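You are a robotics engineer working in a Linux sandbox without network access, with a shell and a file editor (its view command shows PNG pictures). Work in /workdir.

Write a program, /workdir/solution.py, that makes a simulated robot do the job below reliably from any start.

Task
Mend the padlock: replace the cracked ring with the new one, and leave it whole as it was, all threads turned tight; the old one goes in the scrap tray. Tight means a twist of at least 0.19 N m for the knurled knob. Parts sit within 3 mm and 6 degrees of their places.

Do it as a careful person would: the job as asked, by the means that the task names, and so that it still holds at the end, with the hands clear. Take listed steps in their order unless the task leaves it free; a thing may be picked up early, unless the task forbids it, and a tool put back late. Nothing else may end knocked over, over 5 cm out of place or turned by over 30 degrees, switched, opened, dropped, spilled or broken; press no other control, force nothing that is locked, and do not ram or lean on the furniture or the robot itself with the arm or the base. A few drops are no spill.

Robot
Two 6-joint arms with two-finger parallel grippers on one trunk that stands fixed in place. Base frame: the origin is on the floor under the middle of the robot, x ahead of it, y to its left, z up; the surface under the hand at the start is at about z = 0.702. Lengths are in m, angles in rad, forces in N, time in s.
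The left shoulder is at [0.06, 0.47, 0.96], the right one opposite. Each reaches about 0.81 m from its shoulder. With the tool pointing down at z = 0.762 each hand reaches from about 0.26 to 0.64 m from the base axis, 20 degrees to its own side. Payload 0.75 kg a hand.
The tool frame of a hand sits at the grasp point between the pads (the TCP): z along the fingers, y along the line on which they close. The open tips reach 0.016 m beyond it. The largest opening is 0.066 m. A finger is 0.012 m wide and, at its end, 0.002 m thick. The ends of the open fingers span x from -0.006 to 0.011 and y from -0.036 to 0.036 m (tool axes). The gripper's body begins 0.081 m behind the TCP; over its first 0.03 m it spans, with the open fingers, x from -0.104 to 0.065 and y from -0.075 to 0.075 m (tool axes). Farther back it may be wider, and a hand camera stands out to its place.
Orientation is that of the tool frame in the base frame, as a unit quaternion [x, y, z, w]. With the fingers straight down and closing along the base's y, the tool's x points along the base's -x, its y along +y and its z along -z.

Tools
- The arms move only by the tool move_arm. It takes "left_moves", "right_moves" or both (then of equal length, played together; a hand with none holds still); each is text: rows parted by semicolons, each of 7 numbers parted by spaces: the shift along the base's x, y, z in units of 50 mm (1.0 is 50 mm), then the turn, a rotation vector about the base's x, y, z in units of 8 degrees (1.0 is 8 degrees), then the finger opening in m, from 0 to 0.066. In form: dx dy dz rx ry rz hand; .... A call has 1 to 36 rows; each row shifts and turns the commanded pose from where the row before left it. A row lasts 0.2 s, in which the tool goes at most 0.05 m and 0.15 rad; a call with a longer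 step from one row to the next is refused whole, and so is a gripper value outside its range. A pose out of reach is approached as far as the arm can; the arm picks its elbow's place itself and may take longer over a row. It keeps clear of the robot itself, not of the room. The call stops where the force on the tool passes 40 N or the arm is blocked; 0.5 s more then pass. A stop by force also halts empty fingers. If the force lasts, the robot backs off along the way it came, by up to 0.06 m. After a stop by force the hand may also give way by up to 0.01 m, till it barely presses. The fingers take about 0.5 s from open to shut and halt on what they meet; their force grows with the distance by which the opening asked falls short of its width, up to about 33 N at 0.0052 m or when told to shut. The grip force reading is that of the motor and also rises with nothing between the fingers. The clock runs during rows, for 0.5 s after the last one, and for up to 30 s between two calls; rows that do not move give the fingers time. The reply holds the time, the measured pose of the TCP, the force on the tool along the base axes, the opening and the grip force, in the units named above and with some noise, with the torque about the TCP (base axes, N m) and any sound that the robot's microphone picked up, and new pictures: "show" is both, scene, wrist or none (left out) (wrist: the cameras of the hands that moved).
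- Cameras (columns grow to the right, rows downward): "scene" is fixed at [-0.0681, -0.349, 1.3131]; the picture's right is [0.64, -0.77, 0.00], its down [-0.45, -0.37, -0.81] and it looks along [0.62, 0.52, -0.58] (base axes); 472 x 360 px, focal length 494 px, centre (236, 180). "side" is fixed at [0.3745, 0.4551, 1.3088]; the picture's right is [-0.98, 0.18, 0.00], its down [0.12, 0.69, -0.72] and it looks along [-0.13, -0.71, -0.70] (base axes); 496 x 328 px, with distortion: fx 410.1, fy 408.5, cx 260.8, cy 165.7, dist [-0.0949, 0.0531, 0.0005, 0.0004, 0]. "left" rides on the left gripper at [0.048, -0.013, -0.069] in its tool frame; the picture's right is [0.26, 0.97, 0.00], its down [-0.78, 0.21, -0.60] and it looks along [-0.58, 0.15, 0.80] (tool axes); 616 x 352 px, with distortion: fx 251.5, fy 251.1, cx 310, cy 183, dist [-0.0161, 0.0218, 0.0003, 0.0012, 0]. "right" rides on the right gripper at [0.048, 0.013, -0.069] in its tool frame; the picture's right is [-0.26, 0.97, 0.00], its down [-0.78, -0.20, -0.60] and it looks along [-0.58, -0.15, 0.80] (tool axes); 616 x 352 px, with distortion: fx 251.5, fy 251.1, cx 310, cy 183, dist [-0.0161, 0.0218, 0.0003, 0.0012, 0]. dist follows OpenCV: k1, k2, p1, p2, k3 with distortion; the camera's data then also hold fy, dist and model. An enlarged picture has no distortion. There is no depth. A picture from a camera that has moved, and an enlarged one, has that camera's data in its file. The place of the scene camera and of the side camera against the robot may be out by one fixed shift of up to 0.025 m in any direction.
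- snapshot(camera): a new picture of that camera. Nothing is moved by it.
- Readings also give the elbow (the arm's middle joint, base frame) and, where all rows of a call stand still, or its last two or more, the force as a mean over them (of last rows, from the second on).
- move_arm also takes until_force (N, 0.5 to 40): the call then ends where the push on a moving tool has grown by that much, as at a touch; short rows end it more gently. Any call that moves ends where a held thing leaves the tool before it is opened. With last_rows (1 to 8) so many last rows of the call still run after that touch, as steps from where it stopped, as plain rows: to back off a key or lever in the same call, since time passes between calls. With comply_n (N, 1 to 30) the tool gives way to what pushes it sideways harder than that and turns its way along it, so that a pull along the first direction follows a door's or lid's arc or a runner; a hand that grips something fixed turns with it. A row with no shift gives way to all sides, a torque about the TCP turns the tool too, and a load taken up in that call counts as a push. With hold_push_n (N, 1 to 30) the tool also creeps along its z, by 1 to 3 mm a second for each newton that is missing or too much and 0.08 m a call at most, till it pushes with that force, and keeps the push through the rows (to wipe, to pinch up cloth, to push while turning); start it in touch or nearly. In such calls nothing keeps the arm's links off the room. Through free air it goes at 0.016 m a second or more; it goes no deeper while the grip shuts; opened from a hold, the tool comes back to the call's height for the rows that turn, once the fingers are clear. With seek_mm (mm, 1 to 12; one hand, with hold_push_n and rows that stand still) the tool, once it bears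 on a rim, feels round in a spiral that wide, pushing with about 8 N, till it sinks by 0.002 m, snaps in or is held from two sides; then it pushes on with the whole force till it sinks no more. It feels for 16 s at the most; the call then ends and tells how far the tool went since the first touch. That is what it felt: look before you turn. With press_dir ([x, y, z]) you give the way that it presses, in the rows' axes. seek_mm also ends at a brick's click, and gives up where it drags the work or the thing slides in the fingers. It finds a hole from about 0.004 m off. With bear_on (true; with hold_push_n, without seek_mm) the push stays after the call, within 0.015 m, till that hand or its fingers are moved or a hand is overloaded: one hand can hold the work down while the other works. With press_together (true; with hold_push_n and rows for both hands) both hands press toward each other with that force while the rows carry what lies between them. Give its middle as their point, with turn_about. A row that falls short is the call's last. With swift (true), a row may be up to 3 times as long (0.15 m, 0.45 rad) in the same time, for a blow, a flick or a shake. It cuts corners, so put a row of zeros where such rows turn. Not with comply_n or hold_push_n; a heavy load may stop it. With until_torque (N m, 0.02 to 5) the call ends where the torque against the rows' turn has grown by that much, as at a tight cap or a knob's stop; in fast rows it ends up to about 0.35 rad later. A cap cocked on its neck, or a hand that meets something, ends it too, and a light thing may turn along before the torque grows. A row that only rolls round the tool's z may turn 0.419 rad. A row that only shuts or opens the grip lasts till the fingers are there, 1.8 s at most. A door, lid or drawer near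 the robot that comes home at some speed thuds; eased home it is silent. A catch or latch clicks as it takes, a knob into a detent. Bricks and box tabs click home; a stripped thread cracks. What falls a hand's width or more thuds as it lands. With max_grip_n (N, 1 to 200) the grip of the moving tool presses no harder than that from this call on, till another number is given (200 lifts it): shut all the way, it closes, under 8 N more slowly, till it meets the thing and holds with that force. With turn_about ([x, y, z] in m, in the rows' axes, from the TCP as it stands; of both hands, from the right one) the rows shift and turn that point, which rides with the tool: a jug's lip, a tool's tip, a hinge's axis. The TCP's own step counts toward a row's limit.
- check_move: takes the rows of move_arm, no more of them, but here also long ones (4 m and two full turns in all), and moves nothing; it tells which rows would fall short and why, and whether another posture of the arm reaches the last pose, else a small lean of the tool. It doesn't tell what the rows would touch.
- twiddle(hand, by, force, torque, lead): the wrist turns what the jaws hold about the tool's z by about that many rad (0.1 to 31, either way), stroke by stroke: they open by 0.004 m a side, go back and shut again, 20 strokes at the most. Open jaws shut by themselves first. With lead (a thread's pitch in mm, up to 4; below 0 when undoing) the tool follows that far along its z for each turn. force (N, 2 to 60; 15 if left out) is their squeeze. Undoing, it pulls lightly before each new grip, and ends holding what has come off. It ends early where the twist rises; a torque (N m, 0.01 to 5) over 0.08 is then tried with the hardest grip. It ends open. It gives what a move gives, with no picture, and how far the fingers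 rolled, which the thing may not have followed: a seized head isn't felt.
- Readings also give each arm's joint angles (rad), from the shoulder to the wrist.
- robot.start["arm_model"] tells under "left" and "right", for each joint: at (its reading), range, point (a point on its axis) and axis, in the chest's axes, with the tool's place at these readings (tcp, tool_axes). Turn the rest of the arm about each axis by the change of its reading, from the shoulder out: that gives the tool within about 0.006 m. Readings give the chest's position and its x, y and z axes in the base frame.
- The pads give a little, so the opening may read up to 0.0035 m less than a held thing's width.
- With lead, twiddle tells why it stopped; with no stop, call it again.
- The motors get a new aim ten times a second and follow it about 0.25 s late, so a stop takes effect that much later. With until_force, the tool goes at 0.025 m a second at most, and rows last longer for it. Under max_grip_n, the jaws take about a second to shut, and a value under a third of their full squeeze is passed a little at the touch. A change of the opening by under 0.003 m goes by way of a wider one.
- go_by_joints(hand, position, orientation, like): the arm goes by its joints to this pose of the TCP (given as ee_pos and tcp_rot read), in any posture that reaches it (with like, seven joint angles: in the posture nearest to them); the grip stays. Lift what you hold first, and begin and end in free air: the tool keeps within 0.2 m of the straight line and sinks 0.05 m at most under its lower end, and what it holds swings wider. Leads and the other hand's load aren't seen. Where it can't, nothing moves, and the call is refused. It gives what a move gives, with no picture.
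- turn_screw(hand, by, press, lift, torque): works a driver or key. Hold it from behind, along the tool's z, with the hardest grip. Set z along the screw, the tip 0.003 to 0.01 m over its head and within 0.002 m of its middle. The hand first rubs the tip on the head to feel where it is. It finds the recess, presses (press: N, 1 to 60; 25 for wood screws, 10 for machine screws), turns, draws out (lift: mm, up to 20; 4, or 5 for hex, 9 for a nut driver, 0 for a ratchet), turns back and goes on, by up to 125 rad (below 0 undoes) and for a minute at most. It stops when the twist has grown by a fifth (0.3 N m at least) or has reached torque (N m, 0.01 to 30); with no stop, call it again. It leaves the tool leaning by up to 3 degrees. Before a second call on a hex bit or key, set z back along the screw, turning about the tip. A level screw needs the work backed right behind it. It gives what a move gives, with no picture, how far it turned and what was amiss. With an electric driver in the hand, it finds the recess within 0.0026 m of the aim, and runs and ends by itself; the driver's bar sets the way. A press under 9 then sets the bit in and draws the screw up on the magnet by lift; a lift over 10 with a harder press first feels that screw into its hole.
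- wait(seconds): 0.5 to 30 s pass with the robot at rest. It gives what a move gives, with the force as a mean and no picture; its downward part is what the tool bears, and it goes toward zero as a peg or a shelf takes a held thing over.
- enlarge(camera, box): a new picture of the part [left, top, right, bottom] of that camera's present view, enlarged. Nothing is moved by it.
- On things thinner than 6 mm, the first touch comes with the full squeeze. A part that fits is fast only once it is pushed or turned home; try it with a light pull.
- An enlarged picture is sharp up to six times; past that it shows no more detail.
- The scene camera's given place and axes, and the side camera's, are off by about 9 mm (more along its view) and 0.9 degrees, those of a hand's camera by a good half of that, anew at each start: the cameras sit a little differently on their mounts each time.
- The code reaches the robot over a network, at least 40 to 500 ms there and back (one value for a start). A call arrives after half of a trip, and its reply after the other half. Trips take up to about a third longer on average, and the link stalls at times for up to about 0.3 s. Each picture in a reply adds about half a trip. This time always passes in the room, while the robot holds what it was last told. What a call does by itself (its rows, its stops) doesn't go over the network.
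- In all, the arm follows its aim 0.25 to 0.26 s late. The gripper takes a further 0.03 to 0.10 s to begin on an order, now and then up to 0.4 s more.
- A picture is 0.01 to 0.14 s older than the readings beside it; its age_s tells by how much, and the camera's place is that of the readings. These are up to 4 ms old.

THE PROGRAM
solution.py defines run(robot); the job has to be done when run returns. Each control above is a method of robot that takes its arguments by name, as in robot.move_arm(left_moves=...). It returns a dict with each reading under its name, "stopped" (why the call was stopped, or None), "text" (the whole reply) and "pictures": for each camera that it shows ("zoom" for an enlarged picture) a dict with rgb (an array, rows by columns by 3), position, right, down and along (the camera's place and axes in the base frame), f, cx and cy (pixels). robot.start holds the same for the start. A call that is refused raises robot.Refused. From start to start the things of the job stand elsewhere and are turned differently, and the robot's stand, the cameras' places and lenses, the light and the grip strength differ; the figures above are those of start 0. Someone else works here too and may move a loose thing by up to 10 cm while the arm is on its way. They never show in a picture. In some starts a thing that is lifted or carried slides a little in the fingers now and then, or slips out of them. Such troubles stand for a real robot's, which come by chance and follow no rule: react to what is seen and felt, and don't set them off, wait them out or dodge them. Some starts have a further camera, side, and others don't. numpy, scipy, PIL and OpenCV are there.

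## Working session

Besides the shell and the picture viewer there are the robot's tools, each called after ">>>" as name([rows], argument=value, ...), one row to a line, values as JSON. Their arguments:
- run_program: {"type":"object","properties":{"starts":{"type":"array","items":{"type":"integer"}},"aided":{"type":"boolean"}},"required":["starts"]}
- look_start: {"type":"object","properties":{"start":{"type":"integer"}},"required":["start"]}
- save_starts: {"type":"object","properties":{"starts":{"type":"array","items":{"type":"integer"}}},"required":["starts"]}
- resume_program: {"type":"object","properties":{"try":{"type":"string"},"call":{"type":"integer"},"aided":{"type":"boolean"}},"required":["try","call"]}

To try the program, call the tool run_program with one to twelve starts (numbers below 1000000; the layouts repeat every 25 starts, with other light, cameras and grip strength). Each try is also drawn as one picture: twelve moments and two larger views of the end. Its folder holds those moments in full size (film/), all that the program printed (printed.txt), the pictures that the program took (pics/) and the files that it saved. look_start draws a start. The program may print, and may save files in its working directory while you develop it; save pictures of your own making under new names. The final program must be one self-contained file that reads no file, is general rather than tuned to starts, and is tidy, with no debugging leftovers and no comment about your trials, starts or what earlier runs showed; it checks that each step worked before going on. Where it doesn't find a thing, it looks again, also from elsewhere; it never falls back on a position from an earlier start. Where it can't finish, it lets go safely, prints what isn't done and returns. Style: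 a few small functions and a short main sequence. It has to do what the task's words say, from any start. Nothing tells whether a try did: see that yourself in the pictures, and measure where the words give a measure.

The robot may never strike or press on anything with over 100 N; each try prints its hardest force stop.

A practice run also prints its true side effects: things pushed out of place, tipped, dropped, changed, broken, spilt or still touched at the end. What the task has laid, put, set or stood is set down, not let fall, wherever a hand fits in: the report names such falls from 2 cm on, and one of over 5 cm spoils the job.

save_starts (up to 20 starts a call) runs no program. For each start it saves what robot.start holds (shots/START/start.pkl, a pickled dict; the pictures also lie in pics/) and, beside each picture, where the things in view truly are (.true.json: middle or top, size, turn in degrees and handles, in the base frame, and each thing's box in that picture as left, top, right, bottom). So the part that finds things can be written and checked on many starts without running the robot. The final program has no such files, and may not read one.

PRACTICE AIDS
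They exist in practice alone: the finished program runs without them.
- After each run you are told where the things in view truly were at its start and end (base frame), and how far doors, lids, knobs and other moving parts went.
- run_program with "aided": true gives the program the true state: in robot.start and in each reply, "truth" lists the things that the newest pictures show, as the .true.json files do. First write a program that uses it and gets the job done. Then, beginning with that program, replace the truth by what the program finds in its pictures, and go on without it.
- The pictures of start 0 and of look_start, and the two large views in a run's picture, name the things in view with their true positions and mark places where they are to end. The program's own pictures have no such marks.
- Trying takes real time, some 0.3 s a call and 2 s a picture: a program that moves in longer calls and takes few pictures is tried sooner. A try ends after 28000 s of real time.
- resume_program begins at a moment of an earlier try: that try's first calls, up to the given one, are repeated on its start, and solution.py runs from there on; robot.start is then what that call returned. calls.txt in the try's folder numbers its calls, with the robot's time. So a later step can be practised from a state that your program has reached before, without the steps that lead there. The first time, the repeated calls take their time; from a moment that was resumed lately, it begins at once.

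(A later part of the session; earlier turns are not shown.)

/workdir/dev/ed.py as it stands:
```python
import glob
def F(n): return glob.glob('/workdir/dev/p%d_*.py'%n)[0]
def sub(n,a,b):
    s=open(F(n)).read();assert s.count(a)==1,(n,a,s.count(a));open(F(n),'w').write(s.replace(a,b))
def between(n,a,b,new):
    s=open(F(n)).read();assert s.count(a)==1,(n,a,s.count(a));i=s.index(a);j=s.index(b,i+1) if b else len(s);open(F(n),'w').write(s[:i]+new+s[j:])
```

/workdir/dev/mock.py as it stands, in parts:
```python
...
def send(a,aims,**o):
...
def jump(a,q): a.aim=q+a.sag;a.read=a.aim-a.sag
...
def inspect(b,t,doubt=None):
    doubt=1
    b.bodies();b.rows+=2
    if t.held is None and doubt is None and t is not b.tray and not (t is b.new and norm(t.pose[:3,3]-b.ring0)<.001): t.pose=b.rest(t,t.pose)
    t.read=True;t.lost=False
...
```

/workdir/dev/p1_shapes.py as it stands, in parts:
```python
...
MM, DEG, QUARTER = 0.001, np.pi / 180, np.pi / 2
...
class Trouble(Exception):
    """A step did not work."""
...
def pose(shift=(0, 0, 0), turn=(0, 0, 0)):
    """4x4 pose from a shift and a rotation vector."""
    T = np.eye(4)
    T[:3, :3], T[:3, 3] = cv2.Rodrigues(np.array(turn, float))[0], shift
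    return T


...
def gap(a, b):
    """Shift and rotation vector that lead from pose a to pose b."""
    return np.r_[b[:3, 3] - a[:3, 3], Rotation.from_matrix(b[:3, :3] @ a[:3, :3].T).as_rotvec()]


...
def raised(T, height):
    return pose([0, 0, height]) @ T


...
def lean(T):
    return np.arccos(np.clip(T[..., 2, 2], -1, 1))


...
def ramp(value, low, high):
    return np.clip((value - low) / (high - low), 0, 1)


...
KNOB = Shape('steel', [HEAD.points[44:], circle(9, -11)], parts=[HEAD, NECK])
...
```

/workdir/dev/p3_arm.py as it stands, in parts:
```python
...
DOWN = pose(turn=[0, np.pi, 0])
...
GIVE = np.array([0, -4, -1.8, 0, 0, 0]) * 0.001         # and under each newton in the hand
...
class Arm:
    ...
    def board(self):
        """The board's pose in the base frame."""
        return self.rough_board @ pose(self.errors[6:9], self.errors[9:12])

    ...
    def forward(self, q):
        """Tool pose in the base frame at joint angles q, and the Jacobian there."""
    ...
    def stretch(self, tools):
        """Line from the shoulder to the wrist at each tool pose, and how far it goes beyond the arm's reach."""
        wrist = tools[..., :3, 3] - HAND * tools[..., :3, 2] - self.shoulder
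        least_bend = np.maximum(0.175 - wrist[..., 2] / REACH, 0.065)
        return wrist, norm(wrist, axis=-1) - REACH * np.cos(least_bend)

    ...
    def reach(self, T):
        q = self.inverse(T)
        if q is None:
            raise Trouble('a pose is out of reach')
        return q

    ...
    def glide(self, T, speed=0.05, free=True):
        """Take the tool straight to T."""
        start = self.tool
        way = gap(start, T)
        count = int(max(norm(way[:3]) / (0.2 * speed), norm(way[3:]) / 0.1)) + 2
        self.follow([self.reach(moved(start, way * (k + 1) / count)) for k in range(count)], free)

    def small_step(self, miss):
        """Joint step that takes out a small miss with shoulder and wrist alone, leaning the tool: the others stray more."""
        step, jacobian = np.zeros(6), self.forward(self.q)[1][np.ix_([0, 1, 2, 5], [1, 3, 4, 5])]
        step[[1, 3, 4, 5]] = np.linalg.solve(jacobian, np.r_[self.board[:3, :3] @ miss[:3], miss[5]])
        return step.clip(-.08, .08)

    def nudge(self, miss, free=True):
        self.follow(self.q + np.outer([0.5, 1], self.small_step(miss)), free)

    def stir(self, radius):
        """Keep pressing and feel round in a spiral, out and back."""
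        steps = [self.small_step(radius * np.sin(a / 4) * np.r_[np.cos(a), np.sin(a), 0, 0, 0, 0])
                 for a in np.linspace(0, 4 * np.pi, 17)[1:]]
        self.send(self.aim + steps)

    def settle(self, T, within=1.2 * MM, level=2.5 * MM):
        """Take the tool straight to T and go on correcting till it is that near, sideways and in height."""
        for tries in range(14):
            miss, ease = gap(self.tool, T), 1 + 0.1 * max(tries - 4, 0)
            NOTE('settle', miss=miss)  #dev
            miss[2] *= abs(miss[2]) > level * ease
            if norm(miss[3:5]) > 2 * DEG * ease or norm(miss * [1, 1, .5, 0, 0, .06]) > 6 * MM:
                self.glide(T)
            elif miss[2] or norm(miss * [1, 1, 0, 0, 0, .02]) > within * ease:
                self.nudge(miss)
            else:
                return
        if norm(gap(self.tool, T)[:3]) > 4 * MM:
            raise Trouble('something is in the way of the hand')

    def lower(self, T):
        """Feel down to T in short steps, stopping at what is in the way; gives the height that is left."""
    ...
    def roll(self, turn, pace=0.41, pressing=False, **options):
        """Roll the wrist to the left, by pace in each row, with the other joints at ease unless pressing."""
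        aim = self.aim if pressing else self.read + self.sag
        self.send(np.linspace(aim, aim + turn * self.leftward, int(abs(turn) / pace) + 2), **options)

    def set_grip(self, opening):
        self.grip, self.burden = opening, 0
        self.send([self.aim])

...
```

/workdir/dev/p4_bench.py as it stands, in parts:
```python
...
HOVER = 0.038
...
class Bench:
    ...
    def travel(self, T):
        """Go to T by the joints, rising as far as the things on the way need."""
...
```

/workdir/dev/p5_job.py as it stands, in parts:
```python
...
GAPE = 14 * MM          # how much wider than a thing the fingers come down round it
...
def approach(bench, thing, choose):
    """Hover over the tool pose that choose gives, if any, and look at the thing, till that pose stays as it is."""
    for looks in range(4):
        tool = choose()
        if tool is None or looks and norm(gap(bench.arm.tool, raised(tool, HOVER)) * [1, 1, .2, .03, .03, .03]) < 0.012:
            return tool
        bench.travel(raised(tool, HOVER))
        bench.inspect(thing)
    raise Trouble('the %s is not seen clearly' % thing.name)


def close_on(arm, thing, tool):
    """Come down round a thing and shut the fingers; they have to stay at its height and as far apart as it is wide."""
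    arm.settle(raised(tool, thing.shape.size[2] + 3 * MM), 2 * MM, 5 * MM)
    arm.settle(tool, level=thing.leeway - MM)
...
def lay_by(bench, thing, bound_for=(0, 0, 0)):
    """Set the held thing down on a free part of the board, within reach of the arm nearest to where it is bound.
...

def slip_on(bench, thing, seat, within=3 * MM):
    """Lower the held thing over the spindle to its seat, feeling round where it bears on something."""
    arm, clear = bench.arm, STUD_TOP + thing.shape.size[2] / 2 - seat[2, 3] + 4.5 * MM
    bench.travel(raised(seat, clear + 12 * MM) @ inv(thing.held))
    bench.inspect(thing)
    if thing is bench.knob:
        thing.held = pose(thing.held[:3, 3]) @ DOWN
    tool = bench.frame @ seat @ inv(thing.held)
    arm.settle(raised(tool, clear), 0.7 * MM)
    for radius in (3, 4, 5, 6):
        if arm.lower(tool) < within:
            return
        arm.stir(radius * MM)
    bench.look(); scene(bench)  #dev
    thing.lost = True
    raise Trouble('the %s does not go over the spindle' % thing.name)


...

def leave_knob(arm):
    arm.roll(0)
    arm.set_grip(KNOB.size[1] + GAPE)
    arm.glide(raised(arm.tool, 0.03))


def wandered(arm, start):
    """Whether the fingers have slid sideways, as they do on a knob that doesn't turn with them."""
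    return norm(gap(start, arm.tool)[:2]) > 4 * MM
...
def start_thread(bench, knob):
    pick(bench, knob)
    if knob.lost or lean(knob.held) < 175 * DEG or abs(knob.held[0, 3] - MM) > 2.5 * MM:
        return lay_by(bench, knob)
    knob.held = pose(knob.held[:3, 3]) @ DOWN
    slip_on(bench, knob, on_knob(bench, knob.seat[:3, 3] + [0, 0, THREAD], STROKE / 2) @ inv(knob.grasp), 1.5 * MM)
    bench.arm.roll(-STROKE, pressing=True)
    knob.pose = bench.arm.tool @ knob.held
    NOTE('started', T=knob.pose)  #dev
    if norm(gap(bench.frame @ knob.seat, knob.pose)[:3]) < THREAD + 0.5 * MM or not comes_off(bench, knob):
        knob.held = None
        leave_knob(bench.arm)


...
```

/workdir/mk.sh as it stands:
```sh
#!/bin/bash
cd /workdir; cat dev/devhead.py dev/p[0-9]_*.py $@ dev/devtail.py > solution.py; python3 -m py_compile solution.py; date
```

```bash
cd /workdir && sed -n 300,375p /tmp/l101.txt | cut -c1-170; echo ----; sed -n 305,338p /tmp/l110.txt | cut -c1-170
```

```text
200 # held step=[ 0.7 -0.2 0.6][ -1. -0.7 -167.4]
201 345.3 r [0.4202, 0.0031, 0.8252] F [-2.0, -2.8, 0.3] M [-0.06, -0.03, -0.01] g 0.0329 32.8 j3 0.58 j6 -2.45 
203 # inspect thing=new ring step=[-0. 0.1 -0.1][ 0.6 -0.2 -0.3] share=0.9028 T=[-0.8 0.3 99.8] yaw -0.2 tilt 0.6
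203 # letters score=0.859 flip=0 turn=0 seen=0.2908
203 # held step=[ 0.7 -0.2 0.7][ -1.3 0.1 -167.1]
203 # settle miss=[ 0.9 -0.2 -10.3][-0.5 -0.3 -0.1]
204 347.3 r [0.4223, 0.0048, 0.8137] F [0.8, 1.8, 1.0] M [0.02, 0.06, -0.01] g 0.0329 32.5 j3 0.56 j6 -2.45 
204 # settle miss=[-1.2 -1.9 0. ][-0.4 -0.2 -0.1]
205 348.4 r [0.422, 0.0032, 0.8153] F [-3.0, -4.8, -0.1] M [0.04, 0.03, 0.03] g 0.0329 33.1 j3 0.54 j6 -2.44 
205 # settle miss=[-0.9 -0.3 -0. ][ 0.2 -0.4 0.2]
206 349.5 r [0.4224, 0.0037, 0.8186] F [-3.5, -4.5, 0.0] M [0.02, -0.01, -0.01] g 0.0329 32.9 j3 0.52 j6 -2.45 
206 # settle miss=[-1.2 -0.7 -3.7][ 0.2 -0.5 -0.1]
207 350.6 r [0.4215, 0.003, 0.8125] F [-2.9, -4.3, 0.4] M [0.02, 0.0, -0.02] g 0.0329 33.1 j3 0.49 j6 -2.45 
207 # settle miss=[-0.3 0. 0. ][ 0.9 -1. -0.2]
208 351.7 r [0.4227, 0.0047, 0.8114] F [-1.8, -2.0, 1.0] M [-0.08, 0.02, 0.03] g 0.0329 32.8 j3 0.48 j6 -2.44 
209 352.8 r [0.4224, 0.0035, 0.8044] F [1.7, 1.1, -0.6] M [-0.01, 0.03, -0.02] g 0.0329 32.8 j3 0.49 j6 -2.45 
210 353.9 r [0.4228, 0.004, 0.8023] F [-0.2, 0.2, 0.7] M [-0.03, 0.0, 0.0] g 0.0329 32.4 j3 0.49 j6 -2.45 
211 355.0 r [0.4213, 0.0032, 0.797] F [-3.8, -4.6, 1.0] M [-0.02, -0.02, -0.02] g 0.0329 32.7 j3 0.49 j6 -2.45 
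212 356.1 r [0.4217, 0.0039, 0.7944] F [-2.8, -2.0, 0.5] M [-0.06, 0.01, 0.04] g 0.0329 32.5 j3 0.45 j6 -2.44 
213 357.2 r [0.4223, 0.004, 0.7908] F [-0.7, 1.5, 1.0] M [-0.01, 0.06, 0.0] g 0.0329 33.2 j3 0.43 j6 -2.44 
214 358.3 r [0.4223, 0.0041, 0.7907] F [-3.5, -4.0, 3.3] M [-0.05, 0.05, 0.02] g 0.0329 33.2 j3 0.43 j6 -2.44 
214 # lowered miss=[ -1.1 -1. -11.4][ 1.5 -1.5 0.1]
215 362.3 r [0.4252, 0.0053, 0.7987] F [-6.8, -6.7, 1.9] M [0.0, -0.05, 0.0] g 0.0329 32.8 j3 0.38 j6 -2.44 
216 363.4 r [0.4226, 0.004, 0.7948] F [-0.4, -1.3, 0.3] M [0.01, -0.01, -0.02] g 0.0329 33.1 j3 0.39 j6 -2.45 
217 364.5 r [0.4235, 0.0055, 0.7943] F [1.0, 1.4, 0.5] M [-0.04, -0.03, 0.0] g 0.0329 32.6 j3 0.39 j6 -2.45 
218 365.6 r [0.4223, 0.0039, 0.7891] F [-4.5, -4.8, 1.7] M [-0.02, -0.02, 0.02] g 0.0329 33.0 j3 0.41 j6 -2.45 
219 366.7 r [0.4245, 0.0068, 0.793] F [-0.4, 0.8, 10.2] M [-0.17, 0.07, -0.03] g 0.0329 33.2 j3 0.40 j6 -2.45 
219 # lowered miss=[ -3.2 -3.6 -13.6][ 0.7 -1.3 -0. ]
220 370.6 r [0.4241, 0.0049, 0.7916] F [-4.6, -7.3, 4.3] M [-0.04, 0.03, 0.03] g 0.0329 33.3 j3 0.40 j6 -2.45 
221 371.7 r [0.4233, 0.0052, 0.7947] F [-0.3, 0.2, 0.5] M [0.0, -0.01, -0.02] g 0.0329 32.8 j3 0.39 j6 -2.45 
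222 372.8 r [0.4233, 0.0056, 0.7918] F [1.2, -0.4, 4.0] M [-0.05, 0.05, -0.02] g 0.0329 32.5 j3 0.40 j6 -2.45 
222 # lowered miss=[ -2. -2.4 -12.5][ 0.9 -1.8 0. ]
223 376.8 r [0.4239, 0.0045, 0.7948] F [-5.2, -6.9, 1.7] M [0.02, -0.01, 0.02] g 0.0329 32.9 j3 0.39 j6 -2.45 
224 378.0 r [0.4235, 0.0046, 0.791] F [2.5, 2.0, 6.7] M [-0.08, 0.03, -0.01] g 0.0329 32.8 j3 0.41 j6 -2.45 
225 379.1 r [0.4234, 0.0045, 0.7906] F [1.3, 0.9, 8.4] M [-0.18, 0.08, -0.03] g 0.0329 32.3 j3 0.41 j6 -2.46 
225 # lowered miss=[ -2.1 -1.3 -11.3][ 0.8 -2.3 -0.2]
226 383.1 r [0.4239, 0.004, 0.7917] F [-0.3, -1.3, 5.0] M [-0.08, 0.0, 0.04] g 0.0329 33.3 j3 0.40 j6 -2.46 
228 # TROUBLE why=the new ring does not go over the spindle
228 # STEP step=fit_on thing=new ring
229 385.1 r [0.4267, 0.0065, 0.812] F [-1.6, -2.4, -0.2] M [0.01, -0.01, -0.01] g 0.0329 32.9 j3 0.45 j6 -2.46 
229 # pull step=[ 2.8 2.6 20.2][ 1.6 -1.2 0. ] pull=0.2
230 386.1 r [0.4269, 0.0067, 0.8329] F [-1.1, -0.7, -1.4] M [0.01, -0.01, 0.01] g 0.0329 32.6 j3 0.40 j6 -2.46 
231 387.3 r [0.4291, 0.0095, 0.8704] F [-1.0, -1.6, -0.3] M [-0.01, -0.03, -0.01] g 0.0329 33.1 j3 0.28 j6 -2.46 
232 go_by_joints 388.2 r [0.4301, 0.0102, 0.8723] F [-0.7, -0.4, 0.5] M [0.0, 0.03, 0.01] g 0.0329 33.3 j3 0.24 j6 -2.46 
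232 # seated miss=[ -2.3 0. -11.9][ 0.8 -2.3 -0.4]
233 391.2 r [0.381, -0.114, 0.773] F [2.8, 3.3, -2.2] M [-0.03, 0.05, 0.01] g 0.0329 32.8 j3 1.55 j6 -1.79 
233 # set down T=[ -40. -120. 6.3] yaw -42.8 tilt 0.9 tool=[ -43.7 -118.1 20. ] yaw -30.0 tilt 180.0
233 # settle miss=[ -1.1 -2.2 -19.1][-0.6 0.5 -0.3]
234 392.4 r [0.3806, -0.1156, 0.7566] F [-2.3, -1.6, 0.9] M [-0.01, 0.04, 0.01] g 0.0329 33.4 j3 1.56 j6 -1.78 
234 # settle miss=[-0.6 -0.5 -0. ][-0.4 0.4 0.1]
235 393.8 r [0.3808, -0.1156, 0.7432] F [-1.5, -1.0, -0.2] M [0.0, 0.03, 0.03] g 0.0329 32.5 j3 1.56 j6 -1.78 
236 394.9 r [0.3813, -0.1153, 0.742] F [1.4, 0.8, -0.1] M [-0.03, 0.04, 0.03] g 0.0329 32.9 j3 1.56 j6 -1.78 
237 395.9 r [0.3812, -0.1152, 0.7407] F [-1.2, 0.0, 1.6] M [-0.02, 0.04, -0.06] g 0.0329 32.6 j3 1.56 j6 -1.78 
238 397.0 r [0.3821, -0.1145, 0.7371] F [1.0, 0.4, 1.0] M [-0.03, -0.01, -0.08] g 0.0329 33.4 j3 1.56 j6 -1.78 
239 398.1 r [0.3816, -0.1152, 0.733] F [-0.7, 0.2, 2.6] M [-0.06, -0.01, -0.02] g 0.0329 33.0 j3 1.56 j6 -1.78 
239 # lowered miss=[-1.6 -0.9 -1.8][-0.8 0.8 -0.2]
240 399.3 r [0.3807, -0.1151, 0.7304] F [-0.97, -0.9, 1.44] M [0.0, 0.02, 0.0] g 0.0469 0.1 j3 1.56 j6 -1.79 
241 401.0 r [0.3817, -0.1137, 0.7694] F [1.5, 1.6, -1.9] M [-0.01, -0.03, -0.03] g 0.0469 0.0 j3 1.56 j6 -1.79 
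241 # STEP step=fit_on thing=new ring
242 408.7 r [0.3829, -0.1132, 0.7859] F [0.5, -0.2, -1.4] M [0.01, 0.0, 0.05] g 0.066 0.1 j3 1.54 j6 1.62 
245 414.5 r [0.3849, -0.1222, 0.7842] F [-0.5, 1.5, 0.3] M [0.01, -0.02, -0.03] g 0.066 0.0 j3 1.57 j6 -0.49 
248 420.3 r [0.3914, -0.115, 0.7825] F [-1.9, -1.4, 0.6] M [-0.05, -0.02, -0.03] g 0.066 0.0 j3 1.51 j6 -2.58 
250 # inspect thing=new ring share=0.9127 T=[ -38.9 -119.1 6. ] yaw -90.0 tilt 180.0
250 # letters score=0.6896 flip=1 turn=-139 seen=0.2863
250 # seated miss=[ 39.6 120.2 48. ][ 0. -0. -50.2]
251 441.3 r [0.385, -0.1151, 0.7702] F [1.5, 1.7, -1.8] M [0.0, -0.03, 0.03] g 0.049 0.0 j3 1.59 j6 -1.05 
253 # inspect thing=new ring step=[0.4 0.4 0.6][ 0.1 -0. 1.5] share=0.9235 T=[ -38.5 -118.8 6.6] yaw 50.5 tilt 0.1
253 # letters score=0.8117 flip=0 turn=-94 seen=0.2959
254 446.1 r [0.3893, -0.1163, 0.7713] F [1.6, 1.7, -1.3] M [0.02, 0.02, 0.01] g 0.049 0.1 j3 1.60 j6 0.60 
256 # inspect thing=new ring step=[-0.6 -0. 0.3][-0. 0. -1.] share=0.9331 T=[ -39.1 -118.8 6.9] yaw -44.5 tilt 0.1
256 # letters score=0.902 flip=0 turn=2 seen=0.2836
256 # pick T=[ -39.1 -118.8 6.9] yaw -42.5 tilt 0.1 tool=[ -36.8 -118.3 20.9] yaw -168.5 tilt 175.0
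256 # settle miss=[ -2.4 -0.1 -23.6][-0.2 0.2 -4.7]
257 448.5 r [0.3878, -0.1169, 0.7474] F [-2.6, -2.7, 1.2] M [0.0, 0.01, -0.01] g 0.049 0.1 j3 1.59 j6 0.70 
257 # settle miss=[-1. 0.6 0. ][ 0.2 -0.1 0.4]
257 # settle miss=[ -1. 0.6 -14.6][ 0.2 -0.1 0.4]
----
209 # settle miss=[-0.7 -0.6 -2.6][-0.2 0.3 0. ]
210 387.1 l [0.4459, 0.096, 0.8208] F [-1.1, 1.1, -0.8] M [0.03, 0.02, 0.03] g 0.0355 32.8 j3 1.16 j6 0.73 
210 # settle miss=[-2.1 0.3 -0. ][0.1 0.6 0. ]
211 388.4 l [0.4433, 0.0963, 0.8212] F [-1.3, 0.9, -1.4] M [0.03, 0.0, 0.01] g 0.0355 33.2 j3 1.16 j6 0.73 
211 # settle miss=[ 0.5 -0.1 -2.6][-0.1 -0.1 -0.1]
212 389.6 l [0.4454, 0.0941, 0.8207] F [0.4, -0.6, -1.2] M [0.0, 0.06, -0.05] g 0.0355 32.9 j3 1.16 j6 0.73 
212 # settle miss=[-1.5 2.2 -0. ][ 0.6 0.5 -0.2]
213 390.9 l [0.4438, 0.0953, 0.8208] F [0.9, -0.9, -1.6] M [0.0, -0.01, 0.0] g 0.0355 33.0 j3 1.16 j6 0.73 
213 # settle miss=[ 0.1 0.9 -0. ][ 0.3 0.1 -0.2]
214 392.2 l [0.444, 0.0973, 0.8207] F [-0.6, 1.0, -2.3] M [-0.03, -0.02, 0.0] g 0.0355 33.3 j3 1.16 j6 0.73 
214 # settle miss=[-0.2 -1.1 -0. ][-0.3 0.1 0. ]
215 393.5 l [0.4443, 0.0955, 0.8211] F [1.8, -2.7, -1.8] M [0.05, 0.0, 0.01] g 0.0355 33.2 j3 1.16 j6 0.73 
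215 # settle miss=[-0.5 0.7 -0. ][ 0.1 0.2 -0.1]
216 394.8 l [0.4443, 0.0965, 0.8206] F [-1.2, 0.9, -0.5] M [-0.03, 0.01, 0.01] g 0.0355 33.0 j3 1.16 j6 0.73 
217 396.0 l [0.4458, 0.0949, 0.8181] F [0.4, 0.1, 0.4] M [0.03, 0.01, 0.05] g 0.0355 33.3 j3 1.16 j6 0.73 
218 397.3 l [0.4437, 0.0957, 0.8121] F [-2.5, 2.6, 0.5] M [0.0, -0.02, -0.02] g 0.0355 32.7 j3 1.16 j6 0.73 
219 398.5 l [0.4447, 0.0953, 0.8122] F [-2.4, 2.4, 5.6] M [0.08, 0.2, -0.07] g 0.0355 32.5 j3 1.16 j6 0.73 
219 # lowered miss=[ -0.8 0.9 -16.2][-0.1 0.1 0. ]
220 402.6 l [0.4467, 0.0946, 0.8115] F [-1.6, 2.2, 4.9] M [0.04, 0.18, -0.03] g 0.0355 33.0 j3 1.16 j6 0.74 
221 403.8 l [0.4464, 0.0947, 0.8116] F [-0.1, 1.4, 3.6] M [0.01, 0.01, 0.03] g 0.0355 33.6 j3 1.16 j6 0.73 
221 # lowered miss=[ -2.4 1.5 -15.5][ 0.3 0.1 -0.1]
222 407.9 l [0.446, 0.095, 0.8109] F [-0.1, 0.6, 5.7] M [0.0, 0.12, -0.01] g 0.0355 33.1 j3 1.15 j6 0.72 
223 409.2 l [0.4452, 0.0957, 0.8108] F [-1.0, 2.5, 0.6] M [-0.02, -0.02, 0.03] g 0.0355 33.6 j3 1.15 j6 0.72 
224 410.4 l [0.4456, 0.0953, 0.8106] F [-1.9, 2.8, 6.1] M [0.12, 0.18, 0.0] g 0.0355 32.6 j3 1.15 j6 0.72 
224 # lowered miss=[ -1.6 0.7 -14.4][ 0.3 -0.9 -0. ]
225 414.5 l [0.4471, 0.0962, 0.8045] F [-0.3, -0.4, -0.7] M [0.04, 0.04, -0.04] g 0.0355 33.1 j3 1.15 j6 0.72 
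226 415.8 l [0.4464, 0.0963, 0.8045] F [0.5, 1.0, -1.3] M [0.0, -0.06, 0.04] g 0.0355 33.2 j3 1.15 j6 0.71 
227 417.1 l [0.447, 0.0969, 0.803] F [-0.1, 2.2, 1.3] M [0.11, -0.01, 0.07] g 0.0355 32.6 j3 1.15 j6 0.71 
228 418.4 l [0.4471, 0.0964, 0.8025] F [-2.6, 3.0, 4.6] M [0.1, 0.0, 0.04] g 0.0355 33.5 j3 1.15 j6 0.70 
228 # lowered miss=[-2.8 -0.5 -6. ][ 1.2 -2. -0.1]
229 422.4 l [0.4482, 0.0964, 0.7983] F [0.3, 1.7, 2.2] M [0.01, -0.11, 0.05] g 0.0355 32.5 j3 1.14 j6 0.69 
231 # TROUBLE why=the end plate does not go over the spindle
231 # STEP step=fit_on thing=end plate
232 425.0 l [0.4466, 0.0995, 0.8026] F [0.9, -1.0, -8.1] M [-0.03, -0.24, -0.04] g 0.0355 32.9 j3 1.14 j6 0.69 
```

```bash
cd /workdir && mkdir -p dev/v27 && cp dev/p?_*.py dev/v27/ && cat > /tmp/e.py <<'EOF'
exec(open('/workdir/dev/ed.py').read())
between(3,"    def small_step(self, miss):","    def nudge(",'''    def small_step(self, miss):
        """Joint step that takes out a small miss with shoulder and wrist, leaning the tool, as the other joints stray more.

        The elbow only bends back where the arm is overstretched."""
        jacobian = self.forward(self.q)[1][[0, 1, 2, 5]]
        step = np.r_[0, 0, 0.06 * ramp(self.stretch(self.tool)[1], 0, 3 * MM), 0, 0, 0]
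        wanted = np.r_[self.board[:3, :3] @ miss[:3], miss[5]] - jacobian @ step
        step[[1, 3, 4, 5]] = np.linalg.solve(jacobian[:, [1, 3, 4, 5]], wanted)
        return step.clip(-.08, .08)

''')
between(3,"    def stir(self, radius):","    def settle(",'''    def stir(self, T, radius):
        """Press down and feel round over the place of T in a spiral, out and back."""
        miss = gap(self.tool, T) * [1, 1, 0, 0, 0, 1]
        spiral = [radius * np.sin(a / 4) * np.r_[np.cos(a), np.sin(a), 0, 0, 0, 0] for a in np.linspace(0, 4 * np.pi, 17)]
        self.send([self.read + self.sag - 5 * GIVE + self.small_step(miss + offset) for offset in spiral])

''')
sub(5,'''    if thing is bench.knob:
        thing.held = pose(thing.held[:3, 3]) @ DOWN
    tool = bench.frame @ seat @ inv(thing.held)
    arm.settle(raised(tool, clear), 0.7 * MM)
    for radius in (3, 4, 5, 6):
        if arm.lower(tool) < within:
            return
        arm.stir(radius * MM)
''','''    if thing is bench.knob and not held_squarely(thing):
        raise Trouble('the knob has turned in the fingers')
    tool = bench.frame @ seat @ inv(thing.held)
    arm.settle(raised(tool, clear), 0.7 * MM)
    for radius in (0, 3, 4, 5, 6, 6):
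        if radius:
            arm.stir(tool, radius * MM)
        if arm.lower(tool) < within:
            return
''')
sub(5,'''def slip_on(bench''','''def held_squarely(knob):
    """Whether the knob's axis is about that of the wrist; if so, the two are taken to be parallel from here on."""
    squarely = lean(knob.held) > 175 * DEG and abs(knob.held[0, 3] - MM) < 2.5 * MM
    if squarely:
        knob.held = pose(knob.held[:3, 3]) @ DOWN
    return squarely


def slip_on(bench''')
sub(5,'''    if knob.lost or lean(knob.held) < 175 * DEG or abs(knob.held[0, 3] - MM) > 2.5 * MM:
        return lay_by(bench, knob)
    knob.held = pose(knob.held[:3, 3]) @ DOWN
''','''    if knob.lost or not held_squarely(knob):
        return lay_by(bench, knob)
''')
sub(5,'''def leave_knob(arm):
    arm.roll(0)
    arm.set_grip(KNOB.size[1] + GAPE)
    arm.glide(raised(arm.tool, 0.03))
''','''def leave_knob(arm):
    stopped, above = arm.stopped, raised(arm.tool, 0.03)
    arm.roll(0)
    arm.set_grip(KNOB.size[1] + GAPE)
    arm.glide(above)
    if stopped:
        arm.jump(arm.reach(above))
''')
sub(5,'''    for looks in range(4):
        tool = choose()
        if tool is None or looks and norm(gap(bench.arm.tool, raised(tool, HOVER)) * [1, 1, .2, .03, .03, .03]) < 0.012:
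            return tool
        bench.travel(raised(tool, HOVER))
        bench.inspect(thing)
    raise Trouble('the %s is not seen clearly' % thing.name)
''','''    tool = choose()
    for looks in range(4):
        if tool is None or looks and norm(gap(bench.arm.tool, raised(tool, HOVER)) * [1, 1, .2, .03, .03, .03]) < 0.012:
            return tool
        before = thing.pose
        bench.travel(raised(tool, HOVER))
        bench.inspect(thing)
        change = gap(before, thing.pose)
        tool = thing.pose @ inv(before) @ tool if looks and norm(change * [1, 1, 1, .03, .03, .03]) < 3 * MM else choose()
    raise Trouble('the %s is not seen clearly' % thing.name)
''')
EOF
python3 /tmp/e.py && ./mk.sh && export OMP_NUM_THREADS=1 OPENBLAS_NUM_THREADS=1 && timeout 500 python3 dev/mock.py 1 8 11 20 2>&1 | tail -20
```

```text
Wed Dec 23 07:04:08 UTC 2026
1 lllrll 7.9s sim 378s s(0,80) p(19,0)/10 s(20,130)/10 p(0,0)/10 s(-106,63)/10 p(-65,-62)/5 p(20,129)/10 p(0,79)  
8 rrrrrr 9.0s sim 408s s(-50,-130) p(19,0)/10 s(-60,-50)/5 p(0,0)/5 s(21,-96)/5 p(-66,133)/30 s(-60,20)/30 p(-59,20) p(-59,-49)/15 p(-49,-129)  
11 llllll 10.4s sim 408s s(10,70) p(19,0)/10 s(-50,-70)/10 p(0,0)/5 s(-8,133)/5 p(98,-41)/39 s(-60,9)/45 p(-60,9) p(-49,-70)/15 p(10,69)  
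20 llllll 7.8s sim 379s s(0,80) p(19,0)/15 s(-50,110)/15 p(0,0)/10 s(0,-115)/30 p(7,176)/34 p(-49,109)/5 p(0,79)  
```

>>> run_program(starts=[112,113,114,115,116,117,118,119,120,121,122,123], aided=false)

```text
start 112: the program ran to its end; ended at 755 s after 384 calls; force stops 0; side effects: none; picture: runs/028_start112/film.png
truly, at the start (base frame, m): letter ring middle [0.425, 0.1, 0.73], turned -90.0 degrees; letter ring middle [0.425, 0.1, 0.742], turned -90.0 degrees; letter ring middle [0.425, 0.1, 0.754], turned -90.0 degrees; new ring middle [0.374, 0.266, 0.718], turned -130.0 degrees; end plate middle [0.444, 0.1, 0.777], turned -90.0 degrees; knurled knob middle [0.425, 0.1, 0.792], turned -90.0 degrees; cracked ring middle [0.425, 0.1, 0.766], turned -90.0 degrees; scrap top [0.425, -0.015, 0.716], turned -90.0 degrees; scrap tray middle [0.425, -0.015, 0.723], turned -90.0 degrees; padlock frame middle [0.444, 0.1, 0.751], turned -90.0 degrees; mending board middle [0.425, 0.1, 0.711], turned -90.0 degrees
truly, at the end (base frame, m): letter ring middle [0.425, 0.1, 0.73], turned -91.0 degrees; letter ring middle [0.425, 0.1, 0.742], turned -91.0 degrees; letter ring middle [0.425, 0.1, 0.754], turned -91.0 degrees; new ring middle [0.425, 0.1, 0.766], turned -91.0 degrees; end plate middle [0.444, 0.099, 0.777], turned -92.0 degrees; knurled knob middle [0.425, 0.1, 0.792], turned 156.0 degrees; cracked ring middle [0.425, -0.015, 0.722], turned 80.0 degrees; scrap top [0.425, -0.015, 0.716], turned -90.0 degrees
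Trouble: the knob is not where it should be
The padlock is mended.

start 113: the program ran to its end; ended at 680 s after 392 calls; force stops 0; side effects: none; picture: runs/028_start113/film.png
truly, at the start (base frame, m): letter ring middle [0.425, 0.05, 0.73], turned -90.0 degrees; letter ring middle [0.425, 0.05, 0.742], turned -90.0 degrees; letter ring middle [0.425, 0.05, 0.754], turned -90.0 degrees; new ring middle [0.434, 0.215, 0.718], turned 127.0 degrees; end plate middle [0.444, 0.05, 0.777], turned -90.0 degrees; knurled knob middle [0.425, 0.05, 0.792], turned -90.0 degrees; cracked ring middle [0.425, 0.05, 0.766], turned -90.0 degrees; scrap top [0.425, -0.065, 0.716], turned -90.0 degrees; padlock frame middle [0.444, 0.05, 0.751], turned -90.0 degrees; mending board middle [0.425, 0.05, 0.711], turned -90.0 degrees; scrap tray middle [0.425, -0.065, 0.723], turned -90.0 degrees; striped rag middle [0.82, 0.17, 0.956], its own corners [[0.787, 0.352, 0.942], [0.748, 0.044, 0.942], [0.916, 0.057, 0.942], [0.934, 0.244, 0.942]], 60% lying open
truly, at the end (base frame, m): letter ring middle [0.423, 0.051, 0.73], turned -91.0 degrees; letter ring middle [0.423, 0.051, 0.742], turned -91.0 degrees; letter ring middle [0.423, 0.051, 0.754], turned -91.0 degrees; new ring middle [0.423, 0.051, 0.766], turned -91.0 degrees; end plate middle [0.442, 0.051, 0.777], turned -91.0 degrees; knurled knob middle [0.423, 0.052, 0.792], turned 157.0 degrees; cracked ring middle [0.426, -0.063, 0.722], turned 171.0 degrees; scrap top [0.424, -0.064, 0.716], turned -90.0 degrees
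The padlock is mended.

start 114: the program ran to its end; ended at 631 s after 411 calls; force stops 0; side effects: none; picture: runs/028_start114/film.png
truly, at the start (base frame, m): letter ring middle [0.425, 0.15, 0.73], turned -90.0 degrees; letter ring middle [0.425, 0.15, 0.742], turned -90.0 degrees; letter ring middle [0.425, 0.15, 0.754], turned -90.0 degrees; new ring middle [0.346, 0.266, 0.718], turned 176.0 degrees; end plate middle [0.444, 0.15, 0.777], turned -90.0 degrees; knurled knob middle [0.425, 0.15, 0.792], turned -90.0 degrees; cracked ring middle [0.425, 0.15, 0.766], turned -90.0 degrees; scrap top [0.443, 0.06, 0.716], turned 13.0 degrees; padlock frame middle [0.444, 0.15, 0.751], turned -90.0 degrees; scrap tray middle [0.443, 0.06, 0.723], turned 13.0 degrees; mending board middle [0.425, 0.15, 0.711], turned -90.0 degrees; thin screwdriver middle [0.777, 0.22, 0.949], turned 70.0 degrees; striped rag middle [0.82, 0.27, 0.956], its own corners [[0.787, 0.452, 0.942], [0.748, 0.144, 0.942], [0.916, 0.157, 0.942], [0.934, 0.344, 0.942]], 60% lying open; steel tray middle [0.61, 0.625, 0.716], turned -88.0 degrees; short screwdriver middle [0.815, 0.146, 0.951], turned 78.0 degrees; large screwdriver middle [0.791, 0.015, 0.955], turned 96.0 degrees
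truly, at the end (base frame, m): letter ring middle [0.426, 0.149, 0.73], turned -90.0 degrees; letter ring middle [0.426, 0.15, 0.742], turned -91.0 degrees; letter ring middle [0.426, 0.15, 0.754], turned -91.0 degrees; new ring middle [0.426, 0.149, 0.766], turned -92.0 degrees; end plate middle [0.445, 0.149, 0.777], turned -91.0 degrees; knurled knob middle [0.426, 0.15, 0.792], turned 127.0 degrees; cracked ring middle [0.444, 0.061, 0.722], turned -178.0 degrees; scrap top [0.444, 0.059, 0.716], turned 13.0 degrees; padlock frame middle [0.445, 0.149, 0.751], turned -91.0 degrees; mending board middle [0.426, 0.149, 0.711], turned -90.0 degrees
Trouble: the fingers did not meet the cracked ring squarely
Trouble: stopped in row 9 (left hand): the held thing left the tool; the commanded pose is now the measured one
The padlock is mended.

start 115: the program ran to its end; ended at 533 s after 338 calls; force stops 0; side effects: none; picture: runs/028_start115/film.png
truly, at the start (base frame, m): letter ring middle [0.425, 0.1, 0.73], turned -90.0 degrees; letter ring middle [0.425, 0.1, 0.742], turned -90.0 degrees; letter ring middle [0.425, 0.1, 0.754], turned -90.0 degrees; new ring middle [0.354, 0.161, 0.718], turned 143.0 degrees; end plate middle [0.444, 0.1, 0.777], turned -90.0 degrees; knurled knob middle [0.425, 0.1, 0.792], turned -90.0 degrees; cracked ring middle [0.425, 0.1, 0.766], turned -90.0 degrees; scrap top [0.425, -0.015, 0.716], turned -90.0 degrees; scrap tray middle [0.425, -0.015, 0.723], turned -90.0 degrees; padlock frame middle [0.444, 0.1, 0.751], turned -90.0 degrees; mending board middle [0.425, 0.1, 0.711], turned -90.0 degrees; thin screwdriver middle [0.777, 0.17, 0.949], turned 70.0 degrees; striped rag middle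 [0.82, 0.22, 0.956], its own corners [[0.787, 0.402, 0.942], [0.748, 0.094, 0.942], [0.916, 0.107, 0.942], [0.934, 0.294, 0.942]], 60% lying open; short screwdriver middle [0.815, 0.096, 0.951], turned 78.0 degrees
truly, at the end (base frame, m): letter ring middle [0.422, 0.103, 0.73], turned -92.0 degrees; letter ring middle [0.422, 0.103, 0.742], turned -92.0 degrees; letter ring middle [0.422, 0.103, 0.754], turned -92.0 degrees; new ring middle [0.422, 0.103, 0.766], turned -92.0 degrees; end plate middle [0.441, 0.102, 0.777], turned -92.0 degrees; knurled knob middle [0.422, 0.103, 0.792], turned 110.0 degrees; cracked ring middle [0.422, -0.011, 0.722], turned -118.0 degrees; scrap top [0.423, -0.013, 0.716], turned -90.0 degrees
The padlock is mended.

start 116: the program ran to its end; ended at 640 s after 399 calls; force stops 0; side effects: none; picture: runs/028_start116/film.png
truly, at the start (base frame, m): letter ring middle [0.475, 0.1, 0.73], turned -90.0 degrees; letter ring middle [0.475, 0.1, 0.742], turned -90.0 degrees; letter ring middle [0.475, 0.1, 0.754], turned -90.0 degrees; new ring middle [0.43, 0.213, 0.718], turned 30.0 degrees; end plate middle [0.494, 0.1, 0.777], turned -90.0 degrees; knurled knob middle [0.475, 0.1, 0.792], turned -90.0 degrees; cracked ring middle [0.475, 0.1, 0.766], turned -90.0 degrees; scrap top [0.384, 0.076, 0.715], turned 110.0 degrees; scrap tray middle [0.383, 0.076, 0.722], turned 110.0 degrees; padlock frame middle [0.494, 0.1, 0.751], turned -90.0 degrees; mending board middle [0.475, 0.1, 0.711], turned -90.0 degrees
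truly, at the end (base frame, m): letter ring middle [0.472, 0.103, 0.73], turned -92.0 degrees; letter ring middle [0.472, 0.103, 0.742], turned -92.0 degrees; letter ring middle [0.472, 0.103, 0.754], turned -92.0 degrees; new ring middle [0.472, 0.103, 0.766], turned -92.0 degrees; end plate middle [0.491, 0.102, 0.777], turned -92.0 degrees; knurled knob middle [0.472, 0.103, 0.792], turned -147.0 degrees; cracked ring middle [0.376, 0.079, 0.72], turned -100.0 degrees; scrap top [0.379, 0.08, 0.715], turned 110.0 degrees
Trouble: the knob is not where it should be
The padlock is mended.

start 117: the program ran to its end; ended at 562 s after 380 calls; force stops 0; side effects: none; picture: runs/028_start117/film.png
truly, at the start (base frame, m): letter ring middle [0.425, 0.1, 0.73], turned -90.0 degrees; letter ring middle [0.425, 0.1, 0.742], turned -90.0 degrees; letter ring middle [0.425, 0.1, 0.754], turned -90.0 degrees; new ring middle [0.473, 0.257, 0.718], turned -142.0 degrees; end plate middle [0.444, 0.1, 0.777], turned -90.0 degrees; knurled knob middle [0.425, 0.1, 0.792], turned -90.0 degrees; cracked ring middle [0.425, 0.1, 0.766], turned -90.0 degrees; scrap top [0.324, 0.106, 0.714], turned -39.0 degrees; padlock frame middle [0.444, 0.1, 0.751], turned -90.0 degrees; scrap tray middle [0.323, 0.106, 0.721], turned -39.0 degrees; mending board middle [0.425, 0.1, 0.711], turned -90.0 degrees
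truly, at the end (base frame, m): letter ring middle [0.422, 0.102, 0.73], turned -92.0 degrees; letter ring middle [0.422, 0.102, 0.742], turned -92.0 degrees; letter ring middle [0.422, 0.102, 0.754], turned -92.0 degrees; new ring middle [0.422, 0.102, 0.766], turned -92.0 degrees; end plate middle [0.441, 0.101, 0.777], turned -92.0 degrees; knurled knob middle [0.422, 0.102, 0.792], turned 64.0 degrees; cracked ring middle [0.318, 0.106, 0.719], turned -89.0 degrees; scrap top [0.321, 0.107, 0.714], turned -39.0 degrees
The padlock is mended.

start 118: the program ran to its end; ended at 751 s after 396 calls; force stops 0; side effects: none; picture: runs/028_start118/film.png
truly, at the start (base frame, m): letter ring middle [0.475, -0.05, 0.73], turned -90.0 degrees; letter ring middle [0.475, -0.05, 0.742], turned -90.0 degrees; letter ring middle [0.475, -0.05, 0.754], turned -90.0 degrees; new ring middle [0.487, 0.074, 0.718], turned 23.0 degrees; end plate middle [0.494, -0.05, 0.777], turned -90.0 degrees; knurled knob middle [0.475, -0.05, 0.792], turned -90.0 degrees; cracked ring middle [0.475, -0.05, 0.766], turned -90.0 degrees; scrap top [0.475, -0.165, 0.716], turned -90.0 degrees; scrap tray middle [0.475, -0.165, 0.723], turned -90.0 degrees; padlock frame middle [0.494, -0.05, 0.751], turned -90.0 degrees; mending board middle [0.475, -0.05, 0.711], turned -90.0 degrees; large screwdriver middle [0.841, -0.185, 0.955], turned 96.0 degrees; studded bracket middle [0.866, -0.14, 0.956], turned -87.0 degrees; short screwdriver middle [0.865, -0.054, 0.951], turned 78.0 degrees
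truly, at the end (base frame, m): letter ring middle [0.474, -0.051, 0.73], turned -91.0 degrees; letter ring middle [0.474, -0.051, 0.742], turned -91.0 degrees; letter ring middle [0.474, -0.051, 0.754], turned -91.0 degrees; new ring middle [0.474, -0.051, 0.766], turned -91.0 degrees; end plate middle [0.493, -0.052, 0.777], turned -92.0 degrees; knurled knob middle [0.473, -0.051, 0.792], turned 131.0 degrees; cracked ring middle [0.474, -0.166, 0.722], turned -91.0 degrees; scrap top [0.474, -0.166, 0.716], turned -90.0 degrees; spanner middle [0.39, 0.65, 0.706], turned -10.0 degrees; scrap tray middle [0.474, -0.166, 0.723], turned -90.0 degrees
The padlock is mended.

start 119: the program ran to its end; ended at 599 s after 398 calls; force stops 0; side effects: none; picture: runs/028_start119/film.png
truly, at the start (base frame, m): letter ring middle [0.425, 0.1, 0.73], turned -90.0 degrees; letter ring middle [0.425, 0.1, 0.742], turned -90.0 degrees; letter ring middle [0.425, 0.1, 0.754], turned -90.0 degrees; new ring middle [0.331, 0.199, 0.714], turned 129.0 degrees; end plate middle [0.444, 0.1, 0.777], turned -90.0 degrees; knurled knob middle [0.425, 0.1, 0.792], turned -90.0 degrees; cracked ring middle [0.425, 0.1, 0.766], turned -90.0 degrees; scrap top [0.426, 0.013, 0.716], turned 91.0 degrees; scrap tray middle [0.426, 0.013, 0.723], turned 91.0 degrees; padlock frame middle [0.444, 0.1, 0.751], turned -90.0 degrees; mending board middle [0.425, 0.1, 0.711], turned -90.0 degrees
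truly, at the end (base frame, m): letter ring middle [0.423, 0.102, 0.73], turned -91.0 degrees; letter ring middle [0.423, 0.102, 0.742], turned -91.0 degrees; letter ring middle [0.423, 0.102, 0.754], turned -91.0 degrees; new ring middle [0.423, 0.102, 0.766], turned -91.0 degrees; end plate middle [0.442, 0.101, 0.777], turned -91.0 degrees; knurled knob middle [0.424, 0.102, 0.792], turned 131.0 degrees; cracked ring middle [0.426, 0.013, 0.722], turned 33.0 degrees; scrap top [0.425, 0.014, 0.716], turned 91.0 degrees
Trouble: stopped in row 13 (left hand): the held thing left the tool; the commanded pose is now the measured one
The padlock is mended.

start 120: the program ran to its end; ended at 600 s after 395 calls; force stops 0; side effects: none; picture: runs/028_start120/film.png
truly, at the start (base frame, m): letter ring middle [0.475, 0.05, 0.73], turned -90.0 degrees; letter ring middle [0.475, 0.05, 0.742], turned -90.0 degrees; letter ring middle [0.475, 0.05, 0.754], turned -90.0 degrees; new ring middle [0.482, 0.227, 0.715], turned -139.0 degrees; end plate middle [0.494, 0.05, 0.777], turned -90.0 degrees; knurled knob middle [0.475, 0.05, 0.792], turned -90.0 degrees; cracked ring middle [0.475, 0.05, 0.766], turned -90.0 degrees; scrap top [0.475, -0.065, 0.716], turned -90.0 degrees; padlock frame middle [0.494, 0.05, 0.751], turned -90.0 degrees; mending board middle [0.475, 0.05, 0.711], turned -90.0 degrees; scrap tray middle [0.475, -0.065, 0.723], turned -90.0 degrees
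truly, at the end (base frame, m): letter ring middle [0.472, 0.052, 0.73], turned -92.0 degrees; letter ring middle [0.472, 0.052, 0.742], turned -92.0 degrees; letter ring middle [0.472, 0.052, 0.754], turned -92.0 degrees; new ring middle [0.472, 0.052, 0.766], turned -89.0 degrees; end plate middle [0.491, 0.051, 0.777], turned -93.0 degrees; knurled knob middle [0.472, 0.052, 0.792], turned -133.0 degrees; cracked ring middle [0.474, -0.064, 0.722], turned -45.0 degrees; scrap top [0.473, -0.064, 0.716], turned -90.0 degrees
The padlock is mended.

start 121: the program ran to its end; ended at 666 s after 454 calls; force stops 0; side effects: none; picture: runs/028_start121/film.png
truly, at the start (base frame, m): letter ring middle [0.475, 0.05, 0.73], turned -90.0 degrees; letter ring middle [0.475, 0.05, 0.742], turned -90.0 degrees; letter ring middle [0.475, 0.05, 0.754], turned -90.0 degrees; new ring middle [0.383, 0.112, 0.715], turned -57.0 degrees; end plate middle [0.494, 0.05, 0.777], turned -90.0 degrees; knurled knob middle [0.475, 0.05, 0.792], turned -90.0 degrees; cracked ring middle [0.475, 0.05, 0.766], turned -90.0 degrees; scrap top [0.475, -0.065, 0.716], turned -90.0 degrees; padlock frame middle [0.494, 0.05, 0.751], turned -90.0 degrees; mending board middle [0.475, 0.05, 0.711], turned -90.0 degrees; scrap tray middle [0.475, -0.065, 0.723], turned -90.0 degrees
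truly, at the end (base frame, m): letter ring middle [0.472, 0.053, 0.73], turned -91.0 degrees; letter ring middle [0.472, 0.053, 0.742], turned -91.0 degrees; letter ring middle [0.472, 0.053, 0.754], turned -91.0 degrees; new ring middle [0.472, 0.053, 0.766], turned -91.0 degrees; end plate middle [0.491, 0.052, 0.777], turned -92.0 degrees; knurled knob middle [0.472, 0.053, 0.792], turned 131.0 degrees; cracked ring middle [0.471, -0.062, 0.722], turned -89.0 degrees; scrap top [0.473, -0.063, 0.716], turned -90.0 degrees
The padlock is mended.

start 122: the program ran to its end; ended at 860 s after 462 calls; force stops 0; side effects: none; picture: runs/028_start122/film.png
truly, at the start (base frame, m): letter ring middle [0.425, 0.0, 0.73], turned -90.0 degrees; letter ring middle [0.425, 0.0, 0.742], turned -90.0 degrees; letter ring middle [0.425, 0.0, 0.754], turned -90.0 degrees; new ring middle [0.473, 0.112, 0.718], turned -63.0 degrees; end plate middle [0.444, 0.0, 0.777], turned -90.0 degrees; knurled knob middle [0.425, 0.0, 0.792], turned -90.0 degrees; cracked ring middle [0.425, 0.0, 0.766], turned -90.0 degrees; scrap top [0.324, 0.024, 0.714], turned -62.0 degrees; scrap tray middle [0.323, 0.024, 0.721], turned -62.0 degrees; padlock frame middle [0.444, 0.0, 0.751], turned -90.0 degrees; mending board middle [0.425, 0.0, 0.711], turned -90.0 degrees; thin screwdriver middle [0.777, 0.07, 0.949], turned 70.0 degrees; striped rag middle [0.82, 0.12, 0.956], its own corners [[0.787, 0.302, 0.942], [0.748, -0.006, 0.942], [0.916, 0.007, 0.942], [0.934, 0.194, 0.942]], 60% lying open
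truly, at the end (base frame, m): letter ring middle [0.425, 0.001, 0.73], turned -91.0 degrees; letter ring middle [0.425, 0.001, 0.742], turned -91.0 degrees; letter ring middle [0.425, 0.001, 0.754], turned -91.0 degrees; new ring middle [0.425, 0.0, 0.766], turned -95.0 degrees; end plate middle [0.443, -0.001, 0.777], turned -92.0 degrees; knurled knob middle [0.425, 0.0, 0.792], turned 153.0 degrees; cracked ring middle [0.322, 0.022, 0.72], turned -66.0 degrees; scrap top [0.322, 0.024, 0.713], turned -63.0 degrees; spanner middle [0.34, 0.7, 0.706], turned -10.0 degrees; steel tray middle [0.61, 0.475, 0.716], turned -88.0 degrees
Trouble: stopped in row 8 (left hand): the held thing left the tool; the commanded pose is now the measured one
The padlock is mended.

start 123: the program ran to its end; ended at 582 s after 386 calls; force stops 0; side effects: none; picture: runs/028_start123/film.png
truly, at the start (base frame, m): letter ring middle [0.425, 0.0, 0.73], turned -90.0 degrees; letter ring middle [0.425, 0.0, 0.742], turned -90.0 degrees; letter ring middle [0.425, 0.0, 0.754], turned -90.0 degrees; new ring middle [0.523, 0.05, 0.713], turned -119.0 degrees; end plate middle [0.444, 0.0, 0.777], turned -90.0 degrees; knurled knob middle [0.425, 0.0, 0.792], turned -90.0 degrees; cracked ring middle [0.425, 0.0, 0.766], turned -90.0 degrees; scrap top [0.365, 0.133, 0.716], turned -2.0 degrees; scrap tray middle [0.365, 0.133, 0.723], turned -2.0 degrees; padlock frame middle [0.444, 0.0, 0.751], turned -90.0 degrees; mending board middle [0.425, 0.0, 0.711], turned -90.0 degrees; thin screwdriver middle [0.777, 0.07, 0.949], turned 70.0 degrees; striped rag middle [0.82, 0.12, 0.956], its own corners [[0.787, 0.302, 0.942], [0.748, -0.006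, 0.942], [0.916, 0.007, 0.942], [0.934, 0.194, 0.942]], 60% lying open
truly, at the end (base frame, m): letter ring middle [0.422, 0.002, 0.73], turned -92.0 degrees; letter ring middle [0.422, 0.002, 0.742], turned -92.0 degrees; letter ring middle [0.422, 0.002, 0.754], turned -92.0 degrees; new ring middle [0.422, 0.002, 0.766], turned -90.0 degrees; end plate middle [0.441, 0.001, 0.777], turned -92.0 degrees; knurled knob middle [0.423, 0.002, 0.792], turned 112.0 degrees; cracked ring middle [0.365, 0.134, 0.722], turned -88.0 degrees; scrap top [0.364, 0.135, 0.716], turned -3.0 degrees; scrap tray middle [0.364, 0.135, 0.723], turned -3.0 degrees; steel tray middle [0.61, 0.475, 0.716], turned -88.0 degrees
The padlock is mended.
```

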